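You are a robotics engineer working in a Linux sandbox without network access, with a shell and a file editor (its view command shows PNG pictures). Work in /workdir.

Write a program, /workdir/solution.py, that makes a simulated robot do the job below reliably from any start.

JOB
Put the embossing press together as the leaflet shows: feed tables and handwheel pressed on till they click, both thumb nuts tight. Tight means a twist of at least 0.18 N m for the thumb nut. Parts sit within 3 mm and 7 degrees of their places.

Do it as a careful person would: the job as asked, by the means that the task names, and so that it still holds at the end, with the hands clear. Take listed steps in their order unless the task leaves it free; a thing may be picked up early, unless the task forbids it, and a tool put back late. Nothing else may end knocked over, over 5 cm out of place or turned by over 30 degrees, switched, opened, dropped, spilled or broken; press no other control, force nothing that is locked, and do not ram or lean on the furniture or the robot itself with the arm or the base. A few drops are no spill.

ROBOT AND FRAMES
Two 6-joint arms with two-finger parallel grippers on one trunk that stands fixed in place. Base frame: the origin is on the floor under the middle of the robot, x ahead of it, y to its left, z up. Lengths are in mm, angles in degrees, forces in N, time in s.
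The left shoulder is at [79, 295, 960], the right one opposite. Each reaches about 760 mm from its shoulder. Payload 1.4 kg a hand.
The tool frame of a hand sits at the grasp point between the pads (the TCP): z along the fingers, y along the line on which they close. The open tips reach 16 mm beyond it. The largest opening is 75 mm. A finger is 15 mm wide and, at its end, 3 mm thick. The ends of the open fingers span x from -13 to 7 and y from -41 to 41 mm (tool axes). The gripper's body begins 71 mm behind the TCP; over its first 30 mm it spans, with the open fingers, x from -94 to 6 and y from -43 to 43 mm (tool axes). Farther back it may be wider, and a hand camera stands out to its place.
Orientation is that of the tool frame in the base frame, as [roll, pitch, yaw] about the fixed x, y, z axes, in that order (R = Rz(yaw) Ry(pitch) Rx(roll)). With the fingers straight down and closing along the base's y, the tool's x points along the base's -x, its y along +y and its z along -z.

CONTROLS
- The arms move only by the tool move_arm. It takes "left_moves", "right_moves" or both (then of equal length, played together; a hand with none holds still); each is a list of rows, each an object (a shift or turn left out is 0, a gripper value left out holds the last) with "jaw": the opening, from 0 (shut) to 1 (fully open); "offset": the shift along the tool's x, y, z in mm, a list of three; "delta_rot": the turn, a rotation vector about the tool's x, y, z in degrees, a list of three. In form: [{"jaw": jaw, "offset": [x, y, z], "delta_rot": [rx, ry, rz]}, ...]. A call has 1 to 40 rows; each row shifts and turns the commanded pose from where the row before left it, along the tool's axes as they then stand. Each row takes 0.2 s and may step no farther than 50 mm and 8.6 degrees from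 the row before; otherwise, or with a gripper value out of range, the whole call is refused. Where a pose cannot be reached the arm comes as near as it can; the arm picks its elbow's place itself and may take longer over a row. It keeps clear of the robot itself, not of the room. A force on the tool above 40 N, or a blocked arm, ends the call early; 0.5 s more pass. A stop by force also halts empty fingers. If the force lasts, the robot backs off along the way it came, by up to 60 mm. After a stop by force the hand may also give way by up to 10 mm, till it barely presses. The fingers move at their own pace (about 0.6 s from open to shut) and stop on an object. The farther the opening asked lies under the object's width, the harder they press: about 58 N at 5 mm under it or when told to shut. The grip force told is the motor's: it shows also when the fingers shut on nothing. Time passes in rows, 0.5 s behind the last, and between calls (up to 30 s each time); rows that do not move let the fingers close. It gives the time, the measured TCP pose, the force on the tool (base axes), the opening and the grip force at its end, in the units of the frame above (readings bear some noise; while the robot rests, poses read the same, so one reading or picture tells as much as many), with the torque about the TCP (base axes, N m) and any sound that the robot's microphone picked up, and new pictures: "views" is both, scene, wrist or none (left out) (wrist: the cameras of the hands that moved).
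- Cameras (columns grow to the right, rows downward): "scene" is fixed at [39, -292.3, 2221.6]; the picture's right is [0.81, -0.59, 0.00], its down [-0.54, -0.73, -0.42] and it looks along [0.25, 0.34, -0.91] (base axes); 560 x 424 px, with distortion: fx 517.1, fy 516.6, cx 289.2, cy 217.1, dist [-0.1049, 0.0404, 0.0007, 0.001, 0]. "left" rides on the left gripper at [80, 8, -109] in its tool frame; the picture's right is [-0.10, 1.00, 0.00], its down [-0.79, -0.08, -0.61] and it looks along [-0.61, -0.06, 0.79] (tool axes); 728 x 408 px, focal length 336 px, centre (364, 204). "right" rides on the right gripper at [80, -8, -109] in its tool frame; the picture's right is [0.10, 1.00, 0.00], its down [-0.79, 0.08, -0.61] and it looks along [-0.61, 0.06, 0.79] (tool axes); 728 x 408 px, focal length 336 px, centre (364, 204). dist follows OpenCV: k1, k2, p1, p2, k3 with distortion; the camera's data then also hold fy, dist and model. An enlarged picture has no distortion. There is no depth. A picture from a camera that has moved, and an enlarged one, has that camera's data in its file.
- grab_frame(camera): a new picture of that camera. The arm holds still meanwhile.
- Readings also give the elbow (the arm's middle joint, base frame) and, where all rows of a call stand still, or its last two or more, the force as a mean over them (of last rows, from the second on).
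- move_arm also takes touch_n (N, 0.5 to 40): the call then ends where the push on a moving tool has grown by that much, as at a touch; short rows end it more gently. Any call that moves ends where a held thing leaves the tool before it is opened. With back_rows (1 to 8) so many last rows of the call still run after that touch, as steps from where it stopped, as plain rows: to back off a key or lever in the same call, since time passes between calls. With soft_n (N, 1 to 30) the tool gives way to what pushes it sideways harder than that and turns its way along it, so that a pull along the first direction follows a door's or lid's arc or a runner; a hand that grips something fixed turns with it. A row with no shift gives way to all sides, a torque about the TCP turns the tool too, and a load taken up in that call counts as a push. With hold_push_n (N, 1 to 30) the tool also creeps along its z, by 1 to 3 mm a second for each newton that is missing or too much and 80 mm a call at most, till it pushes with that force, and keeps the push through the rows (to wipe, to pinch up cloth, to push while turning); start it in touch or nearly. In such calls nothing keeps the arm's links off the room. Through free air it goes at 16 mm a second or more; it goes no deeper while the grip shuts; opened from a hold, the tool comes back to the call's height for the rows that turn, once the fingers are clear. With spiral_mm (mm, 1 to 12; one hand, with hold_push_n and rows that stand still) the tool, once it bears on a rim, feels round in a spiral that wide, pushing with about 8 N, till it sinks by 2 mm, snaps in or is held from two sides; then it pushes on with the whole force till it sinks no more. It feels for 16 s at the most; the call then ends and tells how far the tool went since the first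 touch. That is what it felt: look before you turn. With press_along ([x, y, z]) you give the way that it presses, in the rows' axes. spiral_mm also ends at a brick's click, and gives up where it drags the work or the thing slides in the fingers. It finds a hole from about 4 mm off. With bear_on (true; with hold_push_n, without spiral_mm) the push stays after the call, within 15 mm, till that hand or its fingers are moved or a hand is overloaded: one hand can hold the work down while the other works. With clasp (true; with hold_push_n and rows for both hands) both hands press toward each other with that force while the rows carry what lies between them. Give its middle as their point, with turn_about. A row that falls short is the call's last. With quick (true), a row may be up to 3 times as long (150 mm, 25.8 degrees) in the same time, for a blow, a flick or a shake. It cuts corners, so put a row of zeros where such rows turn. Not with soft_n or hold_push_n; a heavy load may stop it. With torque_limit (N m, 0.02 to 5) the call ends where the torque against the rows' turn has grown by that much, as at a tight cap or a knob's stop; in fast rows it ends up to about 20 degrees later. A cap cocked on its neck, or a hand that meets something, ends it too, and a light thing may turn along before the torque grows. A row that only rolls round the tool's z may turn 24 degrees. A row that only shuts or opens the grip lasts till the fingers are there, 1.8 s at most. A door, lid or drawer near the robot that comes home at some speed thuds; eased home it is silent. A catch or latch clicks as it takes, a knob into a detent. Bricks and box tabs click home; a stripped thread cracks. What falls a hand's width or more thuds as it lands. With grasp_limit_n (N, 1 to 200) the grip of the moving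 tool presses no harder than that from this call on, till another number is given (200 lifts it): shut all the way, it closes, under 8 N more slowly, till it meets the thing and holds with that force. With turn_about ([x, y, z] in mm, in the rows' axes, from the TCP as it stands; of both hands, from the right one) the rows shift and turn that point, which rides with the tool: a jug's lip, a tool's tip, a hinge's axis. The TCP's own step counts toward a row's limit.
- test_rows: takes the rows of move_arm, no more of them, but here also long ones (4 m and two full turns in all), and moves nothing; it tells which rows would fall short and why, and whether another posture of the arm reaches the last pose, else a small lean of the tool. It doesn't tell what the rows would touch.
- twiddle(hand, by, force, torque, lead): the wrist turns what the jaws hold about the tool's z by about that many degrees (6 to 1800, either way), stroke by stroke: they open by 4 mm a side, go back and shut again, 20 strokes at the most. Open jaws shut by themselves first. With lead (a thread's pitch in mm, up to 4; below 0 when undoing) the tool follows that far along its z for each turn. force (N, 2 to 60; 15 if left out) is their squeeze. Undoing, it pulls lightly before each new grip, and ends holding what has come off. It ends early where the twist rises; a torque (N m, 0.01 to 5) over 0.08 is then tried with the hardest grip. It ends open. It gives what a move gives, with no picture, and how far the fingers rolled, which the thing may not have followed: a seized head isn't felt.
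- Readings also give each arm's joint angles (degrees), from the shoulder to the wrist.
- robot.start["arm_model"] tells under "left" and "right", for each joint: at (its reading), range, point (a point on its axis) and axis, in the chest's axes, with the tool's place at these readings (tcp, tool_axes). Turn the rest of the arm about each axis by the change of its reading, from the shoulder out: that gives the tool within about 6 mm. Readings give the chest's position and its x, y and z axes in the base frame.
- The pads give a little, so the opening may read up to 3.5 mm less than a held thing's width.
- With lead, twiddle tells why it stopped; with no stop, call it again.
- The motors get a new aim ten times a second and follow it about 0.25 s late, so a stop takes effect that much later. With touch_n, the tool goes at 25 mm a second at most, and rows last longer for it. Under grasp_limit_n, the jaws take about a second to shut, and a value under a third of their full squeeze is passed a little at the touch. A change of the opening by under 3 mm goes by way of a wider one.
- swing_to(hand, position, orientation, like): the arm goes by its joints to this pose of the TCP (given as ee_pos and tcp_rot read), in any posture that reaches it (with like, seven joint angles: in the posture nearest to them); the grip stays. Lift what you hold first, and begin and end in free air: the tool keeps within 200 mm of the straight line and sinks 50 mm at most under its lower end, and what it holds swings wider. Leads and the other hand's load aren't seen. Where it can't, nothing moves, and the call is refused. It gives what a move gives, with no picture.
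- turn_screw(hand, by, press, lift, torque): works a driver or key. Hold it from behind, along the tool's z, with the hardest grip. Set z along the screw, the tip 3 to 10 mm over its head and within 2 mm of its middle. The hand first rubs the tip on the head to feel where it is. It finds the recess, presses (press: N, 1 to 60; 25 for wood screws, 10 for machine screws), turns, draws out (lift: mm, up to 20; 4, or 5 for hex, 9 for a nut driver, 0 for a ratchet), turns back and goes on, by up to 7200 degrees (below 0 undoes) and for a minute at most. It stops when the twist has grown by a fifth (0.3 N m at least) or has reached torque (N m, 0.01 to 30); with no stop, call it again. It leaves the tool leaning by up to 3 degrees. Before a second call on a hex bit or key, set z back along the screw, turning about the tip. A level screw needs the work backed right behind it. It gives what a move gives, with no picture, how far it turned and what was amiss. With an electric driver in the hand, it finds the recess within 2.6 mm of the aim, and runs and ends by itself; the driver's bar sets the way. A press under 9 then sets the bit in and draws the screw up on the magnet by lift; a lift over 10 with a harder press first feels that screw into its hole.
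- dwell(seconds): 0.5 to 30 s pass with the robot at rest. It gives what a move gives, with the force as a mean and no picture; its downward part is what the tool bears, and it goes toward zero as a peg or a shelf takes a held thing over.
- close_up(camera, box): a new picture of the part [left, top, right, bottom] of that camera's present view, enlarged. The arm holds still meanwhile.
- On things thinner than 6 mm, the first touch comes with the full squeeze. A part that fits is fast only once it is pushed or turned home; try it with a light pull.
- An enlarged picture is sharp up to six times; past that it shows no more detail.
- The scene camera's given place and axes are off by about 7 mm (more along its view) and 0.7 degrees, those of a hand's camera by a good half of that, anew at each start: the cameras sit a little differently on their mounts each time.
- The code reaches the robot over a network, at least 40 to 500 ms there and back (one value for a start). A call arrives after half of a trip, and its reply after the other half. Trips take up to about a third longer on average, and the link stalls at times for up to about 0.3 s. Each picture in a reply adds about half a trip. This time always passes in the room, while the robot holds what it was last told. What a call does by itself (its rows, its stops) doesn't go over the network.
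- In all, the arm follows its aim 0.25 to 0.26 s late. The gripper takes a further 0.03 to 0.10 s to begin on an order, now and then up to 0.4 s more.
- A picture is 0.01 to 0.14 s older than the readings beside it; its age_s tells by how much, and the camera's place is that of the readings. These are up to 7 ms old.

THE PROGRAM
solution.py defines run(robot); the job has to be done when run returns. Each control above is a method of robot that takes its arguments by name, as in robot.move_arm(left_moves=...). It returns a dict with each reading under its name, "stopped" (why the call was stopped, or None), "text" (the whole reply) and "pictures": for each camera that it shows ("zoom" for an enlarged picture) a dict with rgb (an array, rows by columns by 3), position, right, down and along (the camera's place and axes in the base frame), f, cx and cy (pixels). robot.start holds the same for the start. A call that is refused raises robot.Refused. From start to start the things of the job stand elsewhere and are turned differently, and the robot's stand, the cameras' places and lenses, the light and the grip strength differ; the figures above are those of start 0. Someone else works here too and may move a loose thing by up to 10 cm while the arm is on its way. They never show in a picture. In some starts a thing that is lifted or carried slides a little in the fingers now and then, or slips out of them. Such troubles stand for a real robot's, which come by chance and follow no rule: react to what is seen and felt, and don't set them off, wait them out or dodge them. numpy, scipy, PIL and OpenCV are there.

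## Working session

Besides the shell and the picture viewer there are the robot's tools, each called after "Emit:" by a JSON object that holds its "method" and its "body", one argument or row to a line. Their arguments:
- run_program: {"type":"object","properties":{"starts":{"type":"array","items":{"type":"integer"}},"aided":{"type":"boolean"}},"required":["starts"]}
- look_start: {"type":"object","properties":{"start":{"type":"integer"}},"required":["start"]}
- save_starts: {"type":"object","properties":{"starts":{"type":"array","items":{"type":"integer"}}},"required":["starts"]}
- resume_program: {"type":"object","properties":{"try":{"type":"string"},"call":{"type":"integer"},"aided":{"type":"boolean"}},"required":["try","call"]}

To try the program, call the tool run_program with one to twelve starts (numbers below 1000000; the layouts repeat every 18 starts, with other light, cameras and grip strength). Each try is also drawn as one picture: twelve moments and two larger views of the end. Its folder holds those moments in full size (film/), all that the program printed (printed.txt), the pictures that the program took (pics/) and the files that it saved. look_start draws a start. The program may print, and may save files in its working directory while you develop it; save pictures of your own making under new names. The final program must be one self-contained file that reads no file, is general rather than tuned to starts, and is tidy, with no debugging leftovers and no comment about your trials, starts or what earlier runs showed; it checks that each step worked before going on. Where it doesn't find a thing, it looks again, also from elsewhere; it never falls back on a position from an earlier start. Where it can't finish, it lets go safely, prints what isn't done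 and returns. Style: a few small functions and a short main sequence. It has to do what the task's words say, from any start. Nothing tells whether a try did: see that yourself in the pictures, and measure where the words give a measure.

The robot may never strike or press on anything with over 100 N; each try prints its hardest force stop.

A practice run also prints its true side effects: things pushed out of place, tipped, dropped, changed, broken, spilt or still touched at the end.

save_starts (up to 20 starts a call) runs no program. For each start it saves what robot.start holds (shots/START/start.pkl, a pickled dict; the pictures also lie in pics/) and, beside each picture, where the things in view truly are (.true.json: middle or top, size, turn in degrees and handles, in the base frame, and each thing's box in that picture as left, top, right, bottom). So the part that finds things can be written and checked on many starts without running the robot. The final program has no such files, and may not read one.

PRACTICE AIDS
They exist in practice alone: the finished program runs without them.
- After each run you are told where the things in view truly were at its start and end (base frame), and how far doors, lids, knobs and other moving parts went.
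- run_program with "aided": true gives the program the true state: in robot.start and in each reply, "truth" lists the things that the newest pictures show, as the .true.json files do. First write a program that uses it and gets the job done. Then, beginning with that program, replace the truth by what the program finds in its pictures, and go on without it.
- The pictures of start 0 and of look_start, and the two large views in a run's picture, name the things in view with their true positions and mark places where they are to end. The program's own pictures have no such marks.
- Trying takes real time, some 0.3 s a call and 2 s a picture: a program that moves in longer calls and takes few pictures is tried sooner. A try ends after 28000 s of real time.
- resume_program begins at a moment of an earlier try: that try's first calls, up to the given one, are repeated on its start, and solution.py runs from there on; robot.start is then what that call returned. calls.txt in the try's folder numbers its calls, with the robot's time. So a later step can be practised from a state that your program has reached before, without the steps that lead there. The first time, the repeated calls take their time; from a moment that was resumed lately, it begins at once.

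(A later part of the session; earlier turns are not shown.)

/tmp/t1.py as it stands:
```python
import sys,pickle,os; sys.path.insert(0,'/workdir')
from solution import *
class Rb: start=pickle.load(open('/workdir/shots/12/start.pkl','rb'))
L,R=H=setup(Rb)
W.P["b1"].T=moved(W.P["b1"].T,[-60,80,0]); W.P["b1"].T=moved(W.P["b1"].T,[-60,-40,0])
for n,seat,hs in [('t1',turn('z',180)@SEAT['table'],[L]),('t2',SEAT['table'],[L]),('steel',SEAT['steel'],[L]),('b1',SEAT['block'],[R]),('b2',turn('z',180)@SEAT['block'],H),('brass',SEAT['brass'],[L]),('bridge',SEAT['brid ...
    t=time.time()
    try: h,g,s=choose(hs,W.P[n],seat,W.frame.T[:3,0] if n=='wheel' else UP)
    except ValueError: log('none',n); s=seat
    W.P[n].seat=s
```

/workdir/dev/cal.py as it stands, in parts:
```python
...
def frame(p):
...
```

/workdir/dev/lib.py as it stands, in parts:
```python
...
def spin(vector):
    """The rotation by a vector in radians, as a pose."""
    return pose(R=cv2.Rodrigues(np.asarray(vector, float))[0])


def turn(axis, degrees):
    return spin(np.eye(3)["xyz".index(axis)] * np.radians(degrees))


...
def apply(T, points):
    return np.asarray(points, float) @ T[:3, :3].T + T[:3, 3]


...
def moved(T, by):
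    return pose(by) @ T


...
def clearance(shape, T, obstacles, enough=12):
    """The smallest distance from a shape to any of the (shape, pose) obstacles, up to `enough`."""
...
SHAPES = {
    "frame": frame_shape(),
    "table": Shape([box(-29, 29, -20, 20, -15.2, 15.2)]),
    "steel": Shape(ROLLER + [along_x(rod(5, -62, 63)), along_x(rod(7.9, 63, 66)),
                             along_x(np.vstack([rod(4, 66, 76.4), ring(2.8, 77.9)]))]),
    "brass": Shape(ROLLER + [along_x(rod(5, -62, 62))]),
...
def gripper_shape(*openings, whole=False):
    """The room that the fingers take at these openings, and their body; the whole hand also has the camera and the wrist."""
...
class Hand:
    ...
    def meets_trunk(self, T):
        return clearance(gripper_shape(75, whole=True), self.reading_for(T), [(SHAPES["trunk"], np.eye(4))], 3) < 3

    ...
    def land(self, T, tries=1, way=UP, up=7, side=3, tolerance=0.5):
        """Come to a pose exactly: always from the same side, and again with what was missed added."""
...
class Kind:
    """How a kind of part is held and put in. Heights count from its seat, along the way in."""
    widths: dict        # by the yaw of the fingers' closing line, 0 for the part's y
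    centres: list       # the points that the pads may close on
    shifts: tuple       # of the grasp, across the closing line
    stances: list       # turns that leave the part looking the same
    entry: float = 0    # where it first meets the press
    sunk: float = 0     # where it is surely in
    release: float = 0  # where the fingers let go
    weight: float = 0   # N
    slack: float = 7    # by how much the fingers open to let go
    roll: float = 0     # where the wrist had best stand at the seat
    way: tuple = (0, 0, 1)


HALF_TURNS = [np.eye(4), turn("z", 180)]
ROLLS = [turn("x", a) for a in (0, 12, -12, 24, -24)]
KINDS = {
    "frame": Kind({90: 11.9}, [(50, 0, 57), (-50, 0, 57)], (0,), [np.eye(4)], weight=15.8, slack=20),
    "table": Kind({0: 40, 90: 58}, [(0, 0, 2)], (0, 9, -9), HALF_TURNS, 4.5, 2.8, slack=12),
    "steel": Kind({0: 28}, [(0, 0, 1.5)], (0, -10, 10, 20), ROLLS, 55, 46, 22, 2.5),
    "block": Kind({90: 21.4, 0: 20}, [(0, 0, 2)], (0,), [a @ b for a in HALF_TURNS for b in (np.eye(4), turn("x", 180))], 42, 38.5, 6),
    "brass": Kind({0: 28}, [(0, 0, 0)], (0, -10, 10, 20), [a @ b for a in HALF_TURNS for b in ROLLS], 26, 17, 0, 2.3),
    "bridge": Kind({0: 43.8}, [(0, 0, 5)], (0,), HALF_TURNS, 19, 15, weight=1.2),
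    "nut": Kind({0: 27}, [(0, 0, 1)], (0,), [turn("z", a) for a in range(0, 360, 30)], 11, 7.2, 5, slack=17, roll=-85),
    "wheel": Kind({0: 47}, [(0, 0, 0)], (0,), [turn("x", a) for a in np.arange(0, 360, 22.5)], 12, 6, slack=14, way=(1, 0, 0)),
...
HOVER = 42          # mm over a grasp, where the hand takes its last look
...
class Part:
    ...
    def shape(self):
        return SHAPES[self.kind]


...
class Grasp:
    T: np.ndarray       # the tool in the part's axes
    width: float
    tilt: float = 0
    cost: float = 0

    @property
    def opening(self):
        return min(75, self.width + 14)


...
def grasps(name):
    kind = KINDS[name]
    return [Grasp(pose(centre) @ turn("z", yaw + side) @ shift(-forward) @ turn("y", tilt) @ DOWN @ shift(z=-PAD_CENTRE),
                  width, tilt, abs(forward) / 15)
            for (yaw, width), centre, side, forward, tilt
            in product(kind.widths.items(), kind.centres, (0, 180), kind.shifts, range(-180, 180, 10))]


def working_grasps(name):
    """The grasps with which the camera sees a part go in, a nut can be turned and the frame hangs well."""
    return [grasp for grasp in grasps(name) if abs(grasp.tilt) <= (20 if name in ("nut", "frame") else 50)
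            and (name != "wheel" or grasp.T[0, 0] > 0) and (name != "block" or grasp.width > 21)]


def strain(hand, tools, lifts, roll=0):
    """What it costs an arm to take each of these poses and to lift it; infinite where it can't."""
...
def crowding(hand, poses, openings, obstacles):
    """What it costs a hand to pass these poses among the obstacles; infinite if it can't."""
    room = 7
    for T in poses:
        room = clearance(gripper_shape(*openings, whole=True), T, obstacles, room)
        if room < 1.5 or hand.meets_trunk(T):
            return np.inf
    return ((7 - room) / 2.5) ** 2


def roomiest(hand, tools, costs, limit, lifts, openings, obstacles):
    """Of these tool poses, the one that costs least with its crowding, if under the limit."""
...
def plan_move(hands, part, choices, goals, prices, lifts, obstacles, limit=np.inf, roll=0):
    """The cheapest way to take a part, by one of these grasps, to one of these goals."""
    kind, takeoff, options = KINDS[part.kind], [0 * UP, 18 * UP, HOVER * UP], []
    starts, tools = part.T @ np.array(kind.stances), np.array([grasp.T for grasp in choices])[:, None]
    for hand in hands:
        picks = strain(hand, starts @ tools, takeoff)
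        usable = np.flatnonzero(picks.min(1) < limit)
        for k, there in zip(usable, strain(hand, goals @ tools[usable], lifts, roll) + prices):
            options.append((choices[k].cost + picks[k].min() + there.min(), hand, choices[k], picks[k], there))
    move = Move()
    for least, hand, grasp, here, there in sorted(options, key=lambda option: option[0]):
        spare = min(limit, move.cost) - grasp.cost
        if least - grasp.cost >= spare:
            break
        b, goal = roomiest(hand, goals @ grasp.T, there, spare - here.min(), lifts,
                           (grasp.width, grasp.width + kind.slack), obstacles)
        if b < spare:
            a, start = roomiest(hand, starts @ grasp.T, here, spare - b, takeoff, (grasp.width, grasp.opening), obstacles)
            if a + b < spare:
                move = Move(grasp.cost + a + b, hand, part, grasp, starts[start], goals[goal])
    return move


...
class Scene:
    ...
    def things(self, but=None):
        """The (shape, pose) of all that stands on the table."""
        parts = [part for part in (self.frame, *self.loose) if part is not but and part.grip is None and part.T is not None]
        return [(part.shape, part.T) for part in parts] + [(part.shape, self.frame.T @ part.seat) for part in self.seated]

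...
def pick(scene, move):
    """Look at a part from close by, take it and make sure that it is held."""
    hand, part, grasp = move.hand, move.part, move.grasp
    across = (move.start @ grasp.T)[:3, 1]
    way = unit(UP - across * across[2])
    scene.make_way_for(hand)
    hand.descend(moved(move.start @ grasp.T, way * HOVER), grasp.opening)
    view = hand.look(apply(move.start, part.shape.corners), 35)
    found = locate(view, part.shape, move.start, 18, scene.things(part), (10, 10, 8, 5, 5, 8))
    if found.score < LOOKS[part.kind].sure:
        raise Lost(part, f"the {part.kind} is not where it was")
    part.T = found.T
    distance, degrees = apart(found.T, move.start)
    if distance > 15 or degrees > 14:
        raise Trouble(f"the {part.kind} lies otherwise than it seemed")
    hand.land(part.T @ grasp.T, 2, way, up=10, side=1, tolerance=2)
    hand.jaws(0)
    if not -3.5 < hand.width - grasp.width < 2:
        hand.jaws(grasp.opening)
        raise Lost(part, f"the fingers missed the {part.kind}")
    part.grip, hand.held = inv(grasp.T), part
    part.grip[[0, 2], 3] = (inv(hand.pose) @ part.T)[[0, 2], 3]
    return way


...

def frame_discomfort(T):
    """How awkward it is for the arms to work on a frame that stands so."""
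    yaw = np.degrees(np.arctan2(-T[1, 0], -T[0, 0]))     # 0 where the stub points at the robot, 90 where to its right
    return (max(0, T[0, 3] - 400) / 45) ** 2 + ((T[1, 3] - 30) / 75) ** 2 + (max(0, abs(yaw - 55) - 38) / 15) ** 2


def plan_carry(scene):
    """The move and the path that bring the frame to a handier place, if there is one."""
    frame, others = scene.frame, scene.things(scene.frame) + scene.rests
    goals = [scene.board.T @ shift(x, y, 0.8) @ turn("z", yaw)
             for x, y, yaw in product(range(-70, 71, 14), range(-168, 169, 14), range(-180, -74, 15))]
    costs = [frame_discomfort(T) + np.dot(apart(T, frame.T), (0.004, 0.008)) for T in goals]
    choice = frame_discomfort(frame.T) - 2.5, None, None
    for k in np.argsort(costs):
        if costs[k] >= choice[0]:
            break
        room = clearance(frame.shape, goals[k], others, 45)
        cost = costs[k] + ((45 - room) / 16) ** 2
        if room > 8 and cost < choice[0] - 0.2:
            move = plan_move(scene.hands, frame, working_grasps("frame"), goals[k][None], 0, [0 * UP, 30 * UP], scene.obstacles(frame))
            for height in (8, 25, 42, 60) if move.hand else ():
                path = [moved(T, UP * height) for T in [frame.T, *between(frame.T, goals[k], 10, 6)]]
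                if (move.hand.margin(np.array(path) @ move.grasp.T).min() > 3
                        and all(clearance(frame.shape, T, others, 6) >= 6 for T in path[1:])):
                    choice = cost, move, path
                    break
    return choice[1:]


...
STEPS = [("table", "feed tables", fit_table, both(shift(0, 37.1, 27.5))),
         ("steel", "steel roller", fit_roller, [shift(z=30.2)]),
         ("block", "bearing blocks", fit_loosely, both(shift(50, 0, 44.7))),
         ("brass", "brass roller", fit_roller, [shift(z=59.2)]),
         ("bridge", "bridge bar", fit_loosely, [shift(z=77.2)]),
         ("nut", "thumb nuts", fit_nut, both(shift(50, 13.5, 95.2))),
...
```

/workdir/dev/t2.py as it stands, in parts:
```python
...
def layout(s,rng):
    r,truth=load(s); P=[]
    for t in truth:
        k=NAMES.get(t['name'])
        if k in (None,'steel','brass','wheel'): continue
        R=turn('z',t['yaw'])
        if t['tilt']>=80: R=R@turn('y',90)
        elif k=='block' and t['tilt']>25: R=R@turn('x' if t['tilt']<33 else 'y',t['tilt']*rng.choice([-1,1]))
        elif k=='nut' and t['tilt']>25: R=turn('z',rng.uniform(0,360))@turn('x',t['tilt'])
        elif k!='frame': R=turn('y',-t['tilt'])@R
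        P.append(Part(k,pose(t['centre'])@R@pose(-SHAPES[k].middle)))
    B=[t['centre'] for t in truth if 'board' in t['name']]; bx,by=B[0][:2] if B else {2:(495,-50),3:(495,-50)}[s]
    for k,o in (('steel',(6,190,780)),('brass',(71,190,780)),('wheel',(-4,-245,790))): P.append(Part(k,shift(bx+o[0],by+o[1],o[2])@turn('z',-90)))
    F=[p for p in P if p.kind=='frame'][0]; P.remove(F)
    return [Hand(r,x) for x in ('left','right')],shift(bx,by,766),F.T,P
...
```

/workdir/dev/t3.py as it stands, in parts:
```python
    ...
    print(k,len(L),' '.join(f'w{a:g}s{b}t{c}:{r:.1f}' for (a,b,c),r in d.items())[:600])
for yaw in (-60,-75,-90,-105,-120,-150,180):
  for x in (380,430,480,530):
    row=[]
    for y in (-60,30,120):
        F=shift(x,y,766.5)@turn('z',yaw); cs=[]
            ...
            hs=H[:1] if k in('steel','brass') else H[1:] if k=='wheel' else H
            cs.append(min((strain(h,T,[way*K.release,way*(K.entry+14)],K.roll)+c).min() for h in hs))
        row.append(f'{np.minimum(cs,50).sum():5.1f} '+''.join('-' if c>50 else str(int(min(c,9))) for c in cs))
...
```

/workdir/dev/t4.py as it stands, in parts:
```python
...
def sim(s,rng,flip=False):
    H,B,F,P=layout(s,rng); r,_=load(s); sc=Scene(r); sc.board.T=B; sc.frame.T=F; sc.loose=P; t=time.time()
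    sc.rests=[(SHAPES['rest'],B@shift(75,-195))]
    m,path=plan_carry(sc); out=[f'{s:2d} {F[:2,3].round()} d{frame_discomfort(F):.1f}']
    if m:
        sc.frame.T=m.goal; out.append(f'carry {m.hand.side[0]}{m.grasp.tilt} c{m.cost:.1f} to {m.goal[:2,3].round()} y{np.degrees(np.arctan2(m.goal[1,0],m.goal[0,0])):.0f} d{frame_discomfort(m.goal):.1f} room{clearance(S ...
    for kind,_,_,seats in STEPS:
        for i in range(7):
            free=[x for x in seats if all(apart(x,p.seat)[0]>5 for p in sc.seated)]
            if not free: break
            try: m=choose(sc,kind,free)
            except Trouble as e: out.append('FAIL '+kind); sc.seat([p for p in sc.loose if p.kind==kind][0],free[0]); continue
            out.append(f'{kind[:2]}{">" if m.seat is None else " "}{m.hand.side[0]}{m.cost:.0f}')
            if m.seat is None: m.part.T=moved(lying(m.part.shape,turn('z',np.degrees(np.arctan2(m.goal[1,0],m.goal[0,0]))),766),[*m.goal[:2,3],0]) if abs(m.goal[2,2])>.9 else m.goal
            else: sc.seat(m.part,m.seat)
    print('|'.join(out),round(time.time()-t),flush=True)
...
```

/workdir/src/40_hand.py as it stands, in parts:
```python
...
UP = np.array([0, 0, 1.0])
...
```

View /workdir/start0/pics/000_scene.png

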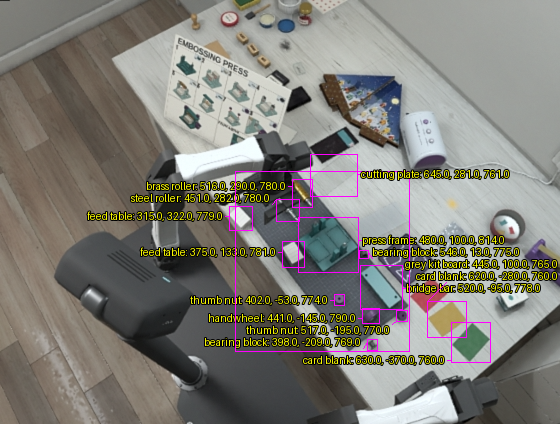

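```bash
cd /workdir && python3 - <<'E'
import re
p='src/50_plan.py'; s=open(p).read()
s=s.replace('''    return [grasp for grasp in grasps(name) if abs(grasp.tilt) <= (20 if name in ("nut", "frame") else 50)
            and (name != "wheel" or grasp.T[0, 0] > 0) and (name != "block" or grasp.width > 21)]''','''    return [grasp for grasp in grasps(name) if abs(grasp.tilt) <= {"nut": 20, "frame": 40}.get(name, 50)
            and (name != "block" or grasp.width > 21)]''')
open(p,'w').write(s)
E
cat src/[0-9]*.py > dev/lib.py; cat dev/t1.py; cd dev; sed -i 's/for yaw in (-60,-75,-90,-105,-120,-150,180):/for yaw in range(-180,180,30):/; s/for x in (380,430,480,530):/for x in (380,440,500):/' t3.py; time python3 t3.py
```

```text
import sys,pickle,json,time; sys.path.insert(0,'/workdir/dev')
from lib import *
np.set_printoptions(precision=1,suppress=True,linewidth=160)
class R: pass
def load(s):
    r=R(); r.start=pickle.load(open(f'/workdir/shots/{s}/start.pkl','rb')); T={}
    for c in ('left','right','scene'):
        for t in json.load(open(f'/workdir/shots/{s}/pics/000_{c}.true.json'))['things']: T[(t['name'],*t['centre'])]=t
    return r,list(T.values())
def dots(im,v,shape,T,col,**k):
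    for u in v.edges(shape,T,**k)[1]: cv2.circle(im,(int(u[0]*8),int(u[1]*8)),5,col,-1,cv2.LINE_AA,3)
if __name__=='__main__':
  ims=[]
  for s in range(18):
    r,truth=load(s)
    for side in ('left','right'):
        h=Hand(r,side); v=View(r.start['pictures'][side],h.pose@h.mount,h.screens()); t=time.time()
        b=spot_board(v); B=[t for t in truth if 'board' in t['name']]
        n=len(v.edges(SHAPES['board'],b.T,outline_only=True)[0])
        print(s,side,round(b.score,2),n,b.T[:3,3],np.degrees(gap(b.T,np.eye(4))[3:]),B and B[0]['centre'],round(time.time()-t,1))
        im=v.rgb[:,:,::-1].copy(); dots(im,v,SHAPES['board'],b.T,(0,0,255),outline_only=True); ims.append(cv2.resize(im[::-1,::-1],None,fx=.4,fy=.4,interpolation=cv2.INTER_AREA))
  cv2.imwrite('dev/a.png',np.vstack([np.hstack(ims[i:i+6]) for i in range(0,36,6)]))
table 60 w40s0t-30:3.5 w40s0t-20:3.8 w40s9t-20:4.2 w40s9t-10:1.6 w40s9t-40:2.6 w40s9t-30:3.2 w58s0t-50:3.1 w58s0t-40:2.8 w58s0t0:6.0 w58s0t10:6.3 w58s0t20:5.9 w58s0t30:5.7 w58s0t40:5.8 w58s9t-50:2.5 w58s9t-40:2.8 w58s9t10:6.2 w58s9t20:5.6 w58s9t30:5.4 w58s9t40:5.6 w58s9t-10:5.1 w58s9t0:7.0
table 60 w40s0t-30:3.5 w40s0t-20:3.8 w40s9t-20:4.2 w40s9t-10:1.6 w40s9t-40:2.6 w40s9t-30:3.2 w58s0t-50:3.1 w58s0t-40:2.8 w58s0t0:6.0 w58s0t10:6.3 w58s0t20:5.9 w58s0t30:5.7 w58s0t40:5.8 w58s9t-50:2.5 w58s9t-40:2.8 w58s9t10:6.2 w58s9t20:5.6 w58s9t30:5.4 w58s9t40:5.6 w58s9t-10:5.1 w58s9t0:7.0
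steel 24 w28s0t-30:2.0 w28s0t-20:2.3 w28s0t-10:3.4 w28s10t-40:1.7 w28s10t-30:1.8 w28s10t-20:2.4 w28s10t-10:3.5 w28s20t-20:2.5 w28s20t-10:3.4 w28s20t0:3.7
block 16 w21.4s0t-10:2.2 w21.4s0t0:2.6 w21.4s0t10:2.2 w21.4s0t20:1.7
block 16 w21.4s0t-10:2.2 w21.4s0t0:2.6 w21.4s0t10:2.2 w21.4s0t20:1.7
brass 368 w28s0t-40:5.6 w28s0t-30:6.1 w28s0t-20:6.7 w28s0t-10:7.0 w28s10t-50:2.1 w28s10t-40:5.3 w28s10t-30:5.9 w28s10t-20:6.8 w28s10t-10:7.0 w28s10t0:3.7 w28s20t-20:5.9 w28s20t-10:7.0 w28s20t0:7.0
bridge 36 w43.8s0t-50:7.0 w43.8s0t-40:7.0 w43.8s0t-30:7.0 w43.8s0t-20:7.0 w43.8s0t-10:7.0 w43.8s0t0:7.0 w43.8s0t10:7.0 w43.8s0t20:5.4 w43.8s0t30:5.4
nut 120 w27s0t-20:7.0 w27s0t-10:7.0 w27s0t0:7.0 w27s0t10:7.0 w27s0t20:7.0
nut 120 w27s0t-20:7.0 w27s0t-10:7.0 w27s0t0:7.0 w27s0t10:7.0 w27s0t20:7.0
wheel 22 w47s0t0:3.7 w47s0t10:7.0 w47s0t20:7.0 w47s0t30:7.0 w47s0t40:6.8 w47s0t-50:5.9
-180 380  14.4 1023300003   14.5 0123300003   12.1 0023300002
-180 440  18.5 1043400013   19.7 0223600013   14.1 0023300003
-180 500  26.8 1253510033   24.7 2133600013   15.8 0023400003
-150 380  15.1 0023300004   13.4 0023300003   15.2 0223300003
-150 440  21.8 0053510013   16.7 0123300003   15.7 0223300003
-150 500 113.3 00-3-20023   69.4 2243-00013   19.5 1223500003
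-120 380  13.9 0023300003   13.6 0023300003   15.7 0223300003
-120 440  21.5 0063410003   16.1 1023300003   15.6 0223300003
-120 500  72.5 21-3530013  116.5 20-4-11113   20.0 1223300103
-90 380  12.4 0223300000   15.1 0223300003   15.1 0223300003
-90 440  16.2 1243300000   17.4 1223300003   15.6 0223300003
-90 500  70.4 2263-20010   69.8 324-300102   19.3 1223300103
-60 380  10.0 0023300000   10.9 0023300000   10.6 0023300000
-60 440  14.6 1033300000   12.0 0023300000   15.6 0123300003
-60 500  27.1 3254311202   24.7 2136300203   64.0 122-300003
-30 380   9.9 0023300000   12.3 0023300001   13.5 0023300003
-30 440  18.6 0233300003   61.1 002-300003   14.9 0023300004
-30 500  75.2 225-310503  119.4 123-300-07   65.6 002-300007
0 380  13.1 0123300002   14.6 1023300003   17.9 0023300007
0 440  22.9 0144300107   66.2 202630010-   60.6 002330000-
0 500  73.4 215531030-   71.2 123630010-   62.3 002430000-
30 380  60.9 002330000-   60.0 002330000-   61.8 202330000-
30 440  68.4 005531010-   63.3 102330000-   62.3 202330000-
30 500 159.9 00--32020-  116.0 224-30010-   66.1 212530000-
60 380  14.1 0023300003   60.2 002330000-   62.3 202330000-
60 440  68.1 006431000-   62.7 012330000-   62.2 202330000-
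60 500 119.1 12-533010-  163.1 02--41111-   66.6 212330001-
90 380  13.4 2023300001   15.2 2023300003   61.7 202330000-
90 440  18.8 2143300003   22.2 2123300007   62.1 202330000-
90 500  73.5 226-320103   77.3 2343-00019   65.8 212330001-
120 380   9.9 0023300000   12.4 0023300001   13.7 0023300003
120 440  14.6 0133300000   14.9 0023300003   19.9 1023300007
120 500  26.5 2353411022   24.6 1233600023   68.5 2123-00007
150 380  10.1 0023300000   10.8 0023300000   13.6 0023300003
150 440  15.9 2033300000   58.2 0023-00000   14.3 0023300003
150 500  72.3 2253-10050  112.0 2133-000-0   61.2 0023-00003
real	0m17.283s
user	0m16.669s
sys	0m0.171s
```

```bash
cd /workdir && sed -i 's/42, 38.5, 6),/42, 38.5, 9),/' src/50_plan.py && cat src/[0-9]*.py > dev/lib.py; cd dev; python3 - <<'E'
s=open('t3.py').read()
s=s.replace("range(-180,180,30)","list(range(-180,-29,15))+list(range(90,180,15))").replace("(380,440,500)","(340,400,460)").replace("(-60,30,120)","(-120,-40,40,120)")
s=s.replace("            cs.append(min((strain(h,T,[way*K.release,way*(K.entry+14)],K.roll)+c).min() for h in hs))","""            b=np.inf
            for h in hs:
                cc=strain(h,T,[way*K.release,way*(K.entry+14)],K.roll)+c
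                for i in np.argsort(cc):
                    if cc[i]>=b: break
                    if not h.meets_trunk(moved(T[i],way*(K.entry+14))) and not h.meets_trunk(T[i]): b=cc[i]
            cs.append(b)""")
open('t3.py','w').write(s)
E
time python3 t3.py | tail -n +4 | cut -c1-200
```

```text
block 40 w21.4s0t-50:1.5 w21.4s0t-40:2.1 w21.4s0t-30:2.6 w21.4s0t-20:4.1 w21.4s0t-10:4.7 w21.4s0t0:4.7 w21.4s0t10:4.7 w21.4s0t20:4.6 w21.4s0t30:4.0 w21.4s0t40:4.4
block 40 w21.4s0t-50:1.5 w21.4s0t-40:2.1 w21.4s0t-30:2.6 w21.4s0t-20:4.1 w21.4s0t-10:4.7 w21.4s0t0:4.7 w21.4s0t10:4.7 w21.4s0t20:4.6 w21.4s0t30:4.0 w21.4s0t40:4.4
brass 368 w28s0t-40:5.6 w28s0t-30:6.1 w28s0t-20:6.7 w28s0t-10:7.0 w28s10t-50:2.1 w28s10t-40:5.3 w28s10t-30:5.9 w28s10t-20:6.8 w28s10t-10:7.0 w28s10t0:3.7 w28s20t-20:5.9 w28s20t-10:7.0 w28s20t0:7.0
bridge 36 w43.8s0t-50:7.0 w43.8s0t-40:7.0 w43.8s0t-30:7.0 w43.8s0t-20:7.0 w43.8s0t-10:7.0 w43.8s0t0:7.0 w43.8s0t10:7.0 w43.8s0t20:5.4 w43.8s0t30:5.4
nut 120 w27s0t-20:7.0 w27s0t-10:7.0 w27s0t0:7.0 w27s0t10:7.0 w27s0t20:7.0
nut 120 w27s0t-20:7.0 w27s0t-10:7.0 w27s0t0:7.0 w27s0t10:7.0 w27s0t20:7.0
wheel 22 w47s0t0:3.7 w47s0t10:7.0 w47s0t20:7.0 w47s0t30:7.0 w47s0t40:6.8 w47s0t-50:5.9
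-180 340  57.1 003000000-   55.0 002000000-   54.9 002000000-   55.4 002000000-
-180 400  59.3 004011000-   57.2 102010000-   12.8 0120100006    8.2 0020100002
-180 460  17.2 0070120003   16.4 1140200013   13.5 1120200013    9.6 0020100003
-165 340  58.1 004010000-   55.4 002010000-   55.0 002000000-   57.2 022000000-
-165 400  60.5 005111000-   56.3 002010000-   56.5 012010000-   57.2 022000000-
-165 460  61.3 00-1140003   14.6 0041200023   13.3 0221100003   11.3 0220100003
-150 340  60.7 005111000-   55.9 002000000-   55.2 002000000-   57.2 022000000-
-150 400 105.1 00-111000-   56.3 002000000-   55.4 002010000-   57.2 022000000-
-150 460  63.3 00-1150003   15.5 0051110013   13.1 0220100013   11.0 0220100003
-135 340  59.2 004101000-   55.8 002000000-   55.5 002000000-   56.7 012000000-
-135 400  58.9 00-1110003   10.3 0020000003    9.0 0020000003   10.7 0220000003
-135 460  62.5 00-1150003   60.1 00-1110003   13.7 2220000003   11.4 0220100003
-120 340  11.5 0030000004    9.7 0021000004    8.8 0020000003    9.1 0020000003
-120 400  15.9 0070010003    9.4 0020000003    9.1 0020000003   11.0 0220000003
-120 460  63.7 02-0140003   60.7 00-0110003   12.6 2020000003   12.0 0220000003
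-105 340   9.8 0230000001    9.1 0020000003    8.9 0020000003    8.9 0020000003
-105 400  12.7 0250010001   10.8 0220000003    9.7 0120000003    9.1 0020000003
-105 460  60.5 02-0130001   16.9 1250110003   13.4 1220000003   11.0 0120000003
-90 340   8.2 0220000000    8.4 0220000001   10.5 0220000003   10.4 0220000003
-90 400   9.7 0240000000    8.1 0220100001   10.7 0221000003   10.5 0220000003
-90 460  15.1 0270120000   12.1 1241100000   12.6 1221100003   11.7 0221000003
-75 340   6.1 0020000000    5.7 0020000000    6.5 0020000001   10.2 0220000003
-75 400   7.9 0040000000    6.4 0120000000    7.8 0220000000    8.8 0220000001
-75 460  11.5 0150010000   12.3 1240000000   10.3 1221000000    8.5 0221000001
-60 340   5.8 0020000000    5.4 0020000000    5.7 0020100000    5.9 0020000000
-60 400   9.2 0240000000    5.6 0020000000    6.3 0020000000    6.2 0020000000
-60 460  12.4 0250010000   11.6 2040000000    9.1 0021000100   11.8 0221000103
-45 340   7.0 0120000000    5.1 0020000000    5.6 0020000000    6.0 0020100000
-45 400   9.1 0240000000    5.4 0020000000    6.2 0020000000    9.0 0021100003
-45 460  13.8 0251010001   14.7 2230000003   11.6 0021100103   10.0 0021100003
-30 340   7.7 0220000000    5.1 0020000000    5.6 0020000000    8.9 0021100003
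-30 400   9.3 0240000000    7.1 0021000001    9.2 0020000003    8.9 0021100003
-30 460  14.5 0251010003   14.5 0231000103   12.8 0021100203   14.6 0021100007
90 340   7.9 2020000000    8.7 2020000001   10.6 2020000003   56.9 202000000-
90 400   9.4 2040000000   10.3 2021000003   15.0 2020100007   57.1 202000000-
90 460  16.4 2071020001   14.9 2141100003   17.3 2121100007   58.2 202010000-
105 340   5.9 0020000000    5.4 0020000000    8.8 0020000003   56.9 202000000-
105 400   7.8 0040000000    7.8 1020000001   10.9 2020000003   14.9 2020000007
105 460  11.4 1050010000   15.2 2140000003   13.9 2120100004   57.4 202010000-
120 340   5.8 0020000000    5.2 0020000000    7.1 0021000001    9.0 0020000003
120 400   9.3 2040000000    5.5 0020000000    9.2 0020000003   10.8 0020000005
120 460  12.5 2050010000   12.1 0240000000   11.6 0020100013   16.1 2020100017
135 340  10.6 1020000003   10.8 0020000006   55.2 002000000-   55.6 002100000-
135 400   9.3 2040000000    5.5 0020000000    6.2 0020000000    9.0 0021100003
135 460  12.4 2050110000   12.1 2230000000   11.6 0021100013   10.0 0021100003
150 340  57.4 202000000-   54.8 002000000-   55.3 002000000-   55.4 002110000-
150 400   9.4 2040000000    5.7 0020100000    6.3 0020000000    9.0 0021100003
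150 460  12.3 2050110001   11.8 2030100010    9.6 0021100020   10.2 0021100003
165 340  58.0 202000000-   54.8 002000000-   55.1 002010000-   55.5 002010000-
165 400  12.2 2040000003    7.4 1020100001    6.6 0020100000    6.2 0021100000
165 460  15.3 2050110003   15.5 2041100012    9.8 0021200011    7.5 0021100000
real	0m19.868s
user	0m19.213s
sys	0m0.058s
```

```bash
cd /workdir && python3 - <<'E'
p='src/70_handling.py'; s=open(p).read()
a=s.index('def frame_discomfort'); b=s.index('def plan_carry')
s=s[:a]+'''def frame_discomfort(T):
    """How awkward it is for the arms to work on a frame that stands so. Best the stub points ahead and to the right."""
    skew = (np.degrees(np.arctan2(T[1, 0], T[0, 0])) + 150) % 180 - 90
    return (max(0, T[0, 3] - 400) / 45) ** 2 + ((T[1, 3] - 15) / 70) ** 2 + (max(0, abs(skew) - 15) / 15) ** 2 + (T[1, 0] > 0)


'''+s[b:]
s=s.replace("range(-180, -74, 15))]","(-90, -75, -60, -45, 105, 120, 135))]").replace("frame_discomfort(frame.T) - 2.5","frame_discomfort(frame.T) - 1.5")
open(p,'w').write(s)
p='src/60_scene.py'; s=open(p).read()
s=s.replace('''        return [(part.shape, part.T) for part in parts] + [(part.shape, self.frame.T @ part.seat) for part in self.seated]''','''        seated = [(part.shape, self.frame.T @ part.seat) for part in self.seated if but is not self.frame]
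        return [(part.shape, part.T) for part in parts] + seated''')
open(p,'w').write(s)
p='dev/t4.py'; s=open(p).read()
a=s.index("    m,path=plan_carry"); b=s.index("        for i in range(7)")
s=s[:a]+'''    out=[f'{s:2d} {F[:2,3].round()} d{frame_discomfort(F):.1f}']
    for kind,_,_,seats in STEPS:
        m,path=plan_carry(sc) if kind in('table','steel') else (None,None)
        if m:
            sc.frame.T=m.goal; out.append(f'CARRY {m.hand.side[0]}{m.grasp.tilt} c{m.cost:.1f} {m.goal[:2,3].round()} y{np.degrees(np.arctan2(m.goal[1,0],m.goal[0,0])):.0f} d{frame_discomfort(m.goal):.1f} room{clearance(SHAPES["frame"],m.goal,sc.things(sc.frame)+sc.rests,45):.0f} h{path[0][2,3]-F[2,3]:.0f} ({time.time()-t:.0f}s)')
'''+s[b:]
open(p,'w').write(s)
E
cat src/[0-9]*.py > dev/lib.py; cd dev; (OMP_NUM_THREADS=1 python3 t4.py 0 1 2 3 4 5 6 7 8 > /tmp/a.txt 2>&1 & OMP_NUM_THREADS=1 python3 t4.py 9 10 11 12 13 14 15 16 17 > /tmp/b.txt 2>&1; wait); cat /tmp/a.txt /tmp/b.txt
```

```text
 0 [480. 100.] d5.6|ta l2|ta r3|CARRY l-10 c0.4 [389.  58.] y-75 d0.4 room35 h8 (3s)|st l3|bl r3|bl r9|br l1|br r1|nu l1|FAIL nut|wh r1 20
 1 [501.  65.] d8.0|CARRY l-10 c0.4 [451.  36.] y105 d2.4 room34 h8 (1s)|ta l2|ta l6|st l3|bl l2|bl r3|br l1|br r2|nu l1|nu l3|wh r4 6
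 2 [590. -46.] d24.7|CARRY r-30 c2.4 [425. -36.] y-75 d0.8 room13 h8 (1s)|ta l3|ta r6|st l3|bl r9|bl>r14|bl l2|br l3|br r4|nu r3|FAIL nut|wh r1 26
 3 [573. -43.] d26.7|CARRY r-20 c2.3 [509. -22.] y-75 d6.1 room17 h8 (2s)|ta l3|ta l5|CARRY r-20 c1.0 [425. -22.] y-45 d0.6 room36 h27 (4s)|st l3|bl r3|FAIL block|br l3|br r1|nu r2|nu r3|wh r1 10
 4 [445. -24.] d11.6|CARRY l-20 c1.3 [409. -36.] y-75 d0.6 room31 h25 (1s)|ta r1|ta l2|st l3|bl r1|bl r3|br l0|br r0|nu r1|nu r1|wh r1 5
 5 [407.  69.] d4.4|ta l0|ta r6|CARRY l0 c0.4 [339.  64.] y-45 d0.5 room34 h25 (3s)|st l3|bl l3|bl l4|br l1|br r1|nu l1|nu l1|wh r1 9
 6 [465.  30.] d16.1|CARRY l-10 c0.6 [395.  22.] y-45 d0.0 room32 h8 (0s)|ta l0|ta l1|st l3|bl l2|bl l2|br l1|br r1|nu r1|nu r2|wh r1 5
 7 [562. 147.] d18.3|CARRY l-20 c1.1 [375. -26.] y-90 d1.3 room39 h42 (1s)|ta l0|ta l4|st l3|bl l2|FAIL block|br l1|br r1|nu l1|nu r5|wh r3 10
 8 [449.  24.] d4.4|CARRY r-10 c0.3 [409.   8.] y-45 d0.1 room40 h8 (0s)|ta l1|ta l2|st l3|bl l2|FAIL block|br l1|br r0|nu r1|nu r2|wh r1 12
 9 [ 530. -112.] d21.9|CARRY r-10 c1.7 [487. -58.] y-45 d4.8 room9 h42 (4s)|ta l3|ta r3|st l5|bl r3|bl r7|br l5|br r1|nu r1|nu>l12|nu r3|wh r4 23
10 [514.  89.] d23.5|CARRY l-10 c0.4 [445.  72.] y105 d2.7 room39 h8 (1s)|ta l0|ta l3|st l3|bl l2|bl l5|br l1|br r3|nu r4|nu r9|wh r8 6
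11 [389.  58.] d1.4|ta l0|ta r4|st l3|bl r2|bl l2|br l1|br r0|nu r1|nu l1|wh r7 6
12 [380.   0.] d1.0|ta r3|ta>l3|ta l3|st l3|bl r3|bl l6|br l1|br r0|nu r1|nu r4|wh r4 18
13 [519.  -1.] d7.0|CARRY r-20 c1.0 [473.  14.] y-60 d2.6 room24 h8 (2s)|ta l1|ta l3|st l3|bl l2|bl l5|br l1|br>r4|br l1|nu r3|nu>r12|nu r3|wh r2 12
14 [437. -38.] d6.5|CARRY l-20 c1.7 [415. -36.] y-75 d0.6 room38 h8 (1s)|ta r1|ta l2|st l3|bl r2|FAIL block|br l0|br r1|nu r1|nu r1|wh r1 14
15 [ 528. -113.] d19.5|CARRY r0 c0.3 [ 473. -114.] y135 d7.0 room27 h8 (3s)|ta r1|ta r6|st r5|bl r4|bl>r14|bl r2|br r8|br r1|nu r1|nu>r11|nu r2|wh r1 24
16 [505.  60.] d5.9|CARRY l0 c0.4 [475.  36.] y-60 d2.9 room45 h8 (0s)|ta l1|ta l2|st l3|bl r6|bl>r14|bl l1|br l5|FAIL bridge|nu r4|nu r5|wh r4 7
17 [430. -50.] d2.3|ta r1|ta l3|st l4|bl l3|bl r3|br l2|br r1|nu r1|nu r6|wh r1 5
```

```bash
cd /workdir/dev && cat > t5.py <<'E'
"""why can't a part be picked"""
from t2 import layout
from t1 import *
for s,kind,i in [(0,'nut',1),(2,'nut',0),(3,'block',1),(7,'block',1),(8,'block',1),(14,'block',0),(16,'bridge',0)]:
    H,B,F,P=layout(s,np.random.default_rng(s)); p=[p for p in P if p.kind==kind][i]; K=KINDS[kind]
    print(s,kind,p.T[:3,3],'z',p.T[:3,2],'low',apply(p.T,p.shape.corners)[:,2].min())
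    obs=[(SHAPES[n],B) for n in ('bench','board','leaflet')]; L=[]
    for h in H:
        for g in grasps(kind):
            tools=p.T@np.array(K.stances)@g.T; c=strain(h,tools,[0*UP,18*UP,HOVER*UP]); k=c.argmin()
            if c[k]<np.inf: L.append((c[k],h.side,g.width,g.tilt,clearance(gripper_shape(g.width,g.opening,whole=True),tools[k],obs,7),h.meets_trunk(tools[k])))
    for l in sorted(L)[:6]: print('   ',[round(x,1) if isinstance(x,float) else x for x in l])
E
python3 t5.py
```

```text
0 nut [ 516.2 -194.3  771.7] z [-0.4  0.3  0.9] low 759.5717967697244
    [np.float64(0.1), 'right', 27, 30, np.float64(0.6), False]
    [np.float64(0.1), 'right', 27, 30, np.float64(0.6), False]
    [np.float64(0.2), 'right', 27, 20, np.float64(-0.6), False]
    [np.float64(0.2), 'right', 27, 20, np.float64(-0.6), False]
    [np.float64(0.6), 'right', 27, 10, np.float64(-1.5), False]
    [np.float64(0.6), 'right', 27, 10, np.float64(-1.5), False]
2 nut [ 598. -177.  776.] z [0. 0. 1.] low 766.0
    [np.float64(0.5), 'right', 27, -20, np.float64(2.9), False]
    [np.float64(0.5), 'right', 27, -20, np.float64(2.9), False]
    [np.float64(1.2), 'right', 27, -30, np.float64(2.2), False]
    [np.float64(1.2), 'right', 27, -30, np.float64(2.2), False]
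    [np.float64(1.4), 'right', 27, 20, np.float64(4.0), False]
    [np.float64(1.4), 'right', 27, 20, np.float64(4.0), False]
3 block [ 552. -349.  770.] z [-0.5  0.2  0.9] low 759.2977586640478
    [np.float64(0.1), 'right', 21.4, -160, np.float64(-4.0), False]
    [np.float64(0.1), 'right', 21.4, -160, np.float64(-4.0), False]
    [np.float64(0.1), 'right', 21.4, 20, np.float64(-1.4), False]
    [np.float64(0.1), 'right', 21.4, 20, np.float64(-1.4), False]
    [np.float64(0.5), 'right', 21.4, -170, np.float64(-4.3), False]
    [np.float64(0.5), 'right', 21.4, -170, np.float64(-4.3), False]
7 block [ 541. -194.  770.] z [-0.3  0.   1. ] low 758.5508079784781
    [np.float64(0.3), 'right', 20, -170, np.float64(-2.8), False]
    [np.float64(0.3), 'right', 20, -170, np.float64(-2.8), False]
    [np.float64(0.3), 'right', 20, 10, np.float64(-2.1), False]
    [np.float64(0.3), 'right', 20, 10, np.float64(-2.1), False]
    [np.float64(0.6), 'right', 20, 0, np.float64(-2.9), False]
    [np.float64(0.6), 'right', 20, 0, np.float64(-2.9), False]
8 block [ 272. -148.  770.] z [ 0.5 -0.2  0.9] low 759.2977586640478
    [np.float64(0.1), 'right', 21.4, -30, np.float64(0.5), False]
    [np.float64(0.1), 'right', 21.4, -30, np.float64(0.5), False]
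    [np.float64(0.1), 'right', 21.4, 150, np.float64(-0.4), False]
    [np.float64(0.1), 'right', 21.4, 150, np.float64(-0.4), False]
    [np.float64(0.2), 'left', 21.4, -40, np.float64(0.5), np.True_]
    [np.float64(0.2), 'left', 21.4, -40, np.float64(0.5), np.True_]
14 block [ 463. -160.  772.] z [-0.6  0.1  0.8] low 760.1410632621614
    [np.float64(0.0), 'right', 20, -140, np.float64(-1.0), False]
    [np.float64(0.0), 'right', 20, -140, np.float64(-1.0), False]
    [np.float64(0.0), 'right', 20, 40, np.float64(1.9), False]
    [np.float64(0.0), 'right', 20, 40, np.float64(1.9), False]
    [np.float64(0.1), 'right', 20, -150, np.float64(-0.4), False]
    [np.float64(0.1), 'right', 20, -150, np.float64(-0.4), False]
16 bridge [ 620.  -145.   779.9] z [0. 0. 1.] low 768.25
```

```bash
cd /workdir && python3 - <<'E'
p='src/50_plan.py'; s=open(p).read()
s=s.replace('''    way: tuple = (0, 0, 1)

''','''    way: tuple = (0, 0, 1)
    skews: tuple = (0,)     # by how much the closing fingers may have to swivel it

''')
s=s.replace('[(0, 0, 2)], (0,), [a @ b for a in HALF','[(0, 0, 2), (0, 0, 4.5)], (0,), [a @ b for a in HALF')
s=s.replace('Kind({0: 27}, [(0, 0, 1)]','Kind({0: 27}, [(0, 0, 1), (0, 0, 3.5)]')
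s=s.replace('19, 15, weight=1.2)','19, 15, weight=1.2, skews=(0, 20, -20))')
s=s.replace('''    cost: float = 0

    @property
    def opening(self):
        return min(75, self.width + 14)
''','''    skew: float = 0
    cost: float = 0

    @property
    def opening(self):
        return min(75, self.width + 14 + abs(self.skew) // 2)

    @property
    def take(self):
        """The tool in the part's axes before the fingers close."""
        return turn("z", self.skew) @ self.T
''')
s=s.replace('''                  width, tilt, abs(forward) / 15)
            for (yaw, width), centre, side, forward, tilt
            in product(kind.widths.items(), kind.centres, (0, 180), kind.shifts, range(-180, 180, 10))]''','''                  width, tilt, skew, abs(forward) / 15 + abs(skew) / 4 + (centre[2] - kind.centres[0][2]) * 0.8)
            for (yaw, width), centre, side, forward, tilt, skew
            in product(kind.widths.items(), kind.centres, (0, 180), kind.shifts, range(-180, 180, 10), kind.skews)]''')
s=s.replace('''        if room < 1.5 or hand.meets_trunk(T):
            return np.inf
    return ((7 - room) / 2.5) ** 2''','''        if room < 0 or hand.meets_trunk(T):
            return np.inf
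    return ((7 - room) / 2.5) ** 2 + 4 * max(0, 1.5 - room)''')
s=s.replace('''    starts, tools = part.T @ np.array(kind.stances), np.array([grasp.T for grasp in choices])[:, None]
    for hand in hands:
        picks = strain(hand, starts @ tools, takeoff)''','''    starts, tools = part.T @ np.array(kind.stances), np.array([grasp.T for grasp in choices])[:, None]
    for hand in hands:
        picks = strain(hand, starts @ np.array([grasp.take for grasp in choices])[:, None], takeoff)''')
s=s.replace("roomiest(hand, starts @ grasp.T, here","roomiest(hand, starts @ grasp.take, here")
open(p,'w').write(s)
p='src/70_handling.py'; s=open(p).read()
s=s.replace("across = (move.start @ grasp.T)[:3, 1]","across = (move.start @ grasp.take)[:3, 1]").replace("moved(move.start @ grasp.T, way * HOVER)","moved(move.start @ grasp.take, way * HOVER)").replace("hand.land(part.T @ grasp.T, 2","hand.land(part.T @ grasp.take, 2")
open(p,'w').write(s)
p='dev/t2.py'; s=open(p).read()
s=s.replace("    for t in truth:\n        k=","    B=[t['centre'] for t in truth if 'board' in t['name']]; bx,by=B[0][:2] if B else {2:(495,-50),3:(495,-50)}[s]\n    for t in truth:\n        k=")
s=s.replace("        elif k=='block' and t['tilt']>25","        elif k in('block','nut') and t['tilt']>5 and max(abs(t['centre'][0]-bx)-110,abs(t['centre'][1]-by)-285)>-8:\n            d=np.array([t['centre'][0]-bx,t['centre'][1]-by,0.]); d=np.sign(d)*((abs(d[0])-110>abs(d[1])-285)==np.array([1,0,2])); R=spin(np.cross(UP,d)*np.radians(t['tilt']))@R\n        elif k=='block' and t['tilt']>25")
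open(p,'w').write(s)
E
cat src/[0-9]*.py > dev/lib.py; cd dev; (OMP_NUM_THREADS=1 python3 t4.py 0 2 3 7 8 9 > /tmp/a.txt 2>&1 & OMP_NUM_THREADS=1 python3 t4.py 10 12 13 14 15 16 > /tmp/b.txt 2>&1; wait); cat /tmp/a.txt /tmp/b.txt
```

```text
 0 [480. 100.] d5.6|ta l2|ta r3|CARRY l-10 c0.4 [389.  58.] y-75 d0.4 room35 h8 (3s)|st l3|bl r3|bl r6|br l1|br r1|nu l1|nu r2|wh r1 7
 2 [590. -46.] d24.7|CARRY r-30 c2.4 [425. -36.] y-75 d0.8 room13 h8 (1s)|ta l3|ta r6|st l3|bl r8|bl>r14|bl l2|br l3|br r4|nu r3|nu r8|wh r1 16
 3 [573. -43.] d26.7|CARRY r-20 c2.3 [509. -22.] y-75 d6.1 room17 h8 (2s)|ta l3|ta l5|CARRY r-20 c1.0 [425. -22.] y-45 d0.6 room36 h27 (3s)|st l3|bl r3|bl>r10|bl r2|br l3|br r1|nu r2|nu r3|wh r1 10
 7 [562. 147.] d18.3|CARRY l-20 c1.1 [375. -26.] y-90 d1.3 room39 h42 (1s)|ta l0|ta l4|st l3|bl l2|bl r5|br l1|br r1|nu l1|nu r4|wh r3 9
 8 [449.  24.] d4.4|CARRY r-10 c0.3 [409.   8.] y-45 d0.1 room40 h8 (0s)|ta l1|ta l2|st l3|bl l2|bl>r8|bl r3|br l1|br r0|nu r1|nu r2|wh r1 13
 9 [ 530. -112.] d21.9|CARRY r-10 c1.7 [487. -58.] y-45 d4.8 room9 h42 (3s)|ta l3|ta r3|st l5|bl r3|bl r7|br l5|br r1|nu r1|nu r3|wh r4 10
10 [514.  89.] d23.5|CARRY l-10 c0.4 [445.  72.] y105 d2.7 room39 h8 (1s)|ta l0|ta l3|st l3|bl l2|bl l5|br l1|br r3|nu r4|nu r7|wh r8 5
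12 [380.   0.] d1.0|ta r3|ta>l3|ta l3|st l3|bl r3|bl l5|br l1|br r0|nu r1|nu>r5|nu r1|wh r4 30
13 [519.  -1.] d7.0|CARRY r-20 c1.0 [473.  14.] y-60 d2.6 room24 h8 (2s)|ta l1|ta l3|st l3|bl l2|bl r4|br l1|br>r4|br l1|nu r3|nu r4|wh r2 7
14 [437. -38.] d6.5|CARRY l-20 c1.7 [415. -36.] y-75 d0.6 room38 h8 (1s)|ta r1|ta l2|st l3|bl r2|bl>r7|bl l1|br l0|br r1|nu r1|nu r1|wh r1 8
15 [ 528. -113.] d19.5|CARRY r0 c0.3 [ 473. -114.] y135 d7.0 room27 h8 (3s)|ta r1|ta r6|st r5|bl r4|bl>r8|bl r2|br r8|br r1|nu r1|nu r3|wh r1 16
16 [505.  60.] d5.9|CARRY l0 c0.4 [475.  36.] y-60 d2.9 room45 h8 (0s)|ta l1|ta l2|st l3|bl r5|bl>r12|bl l1|br l5|br>r12|br l1|nu r4|nu r5|wh r4 7
```

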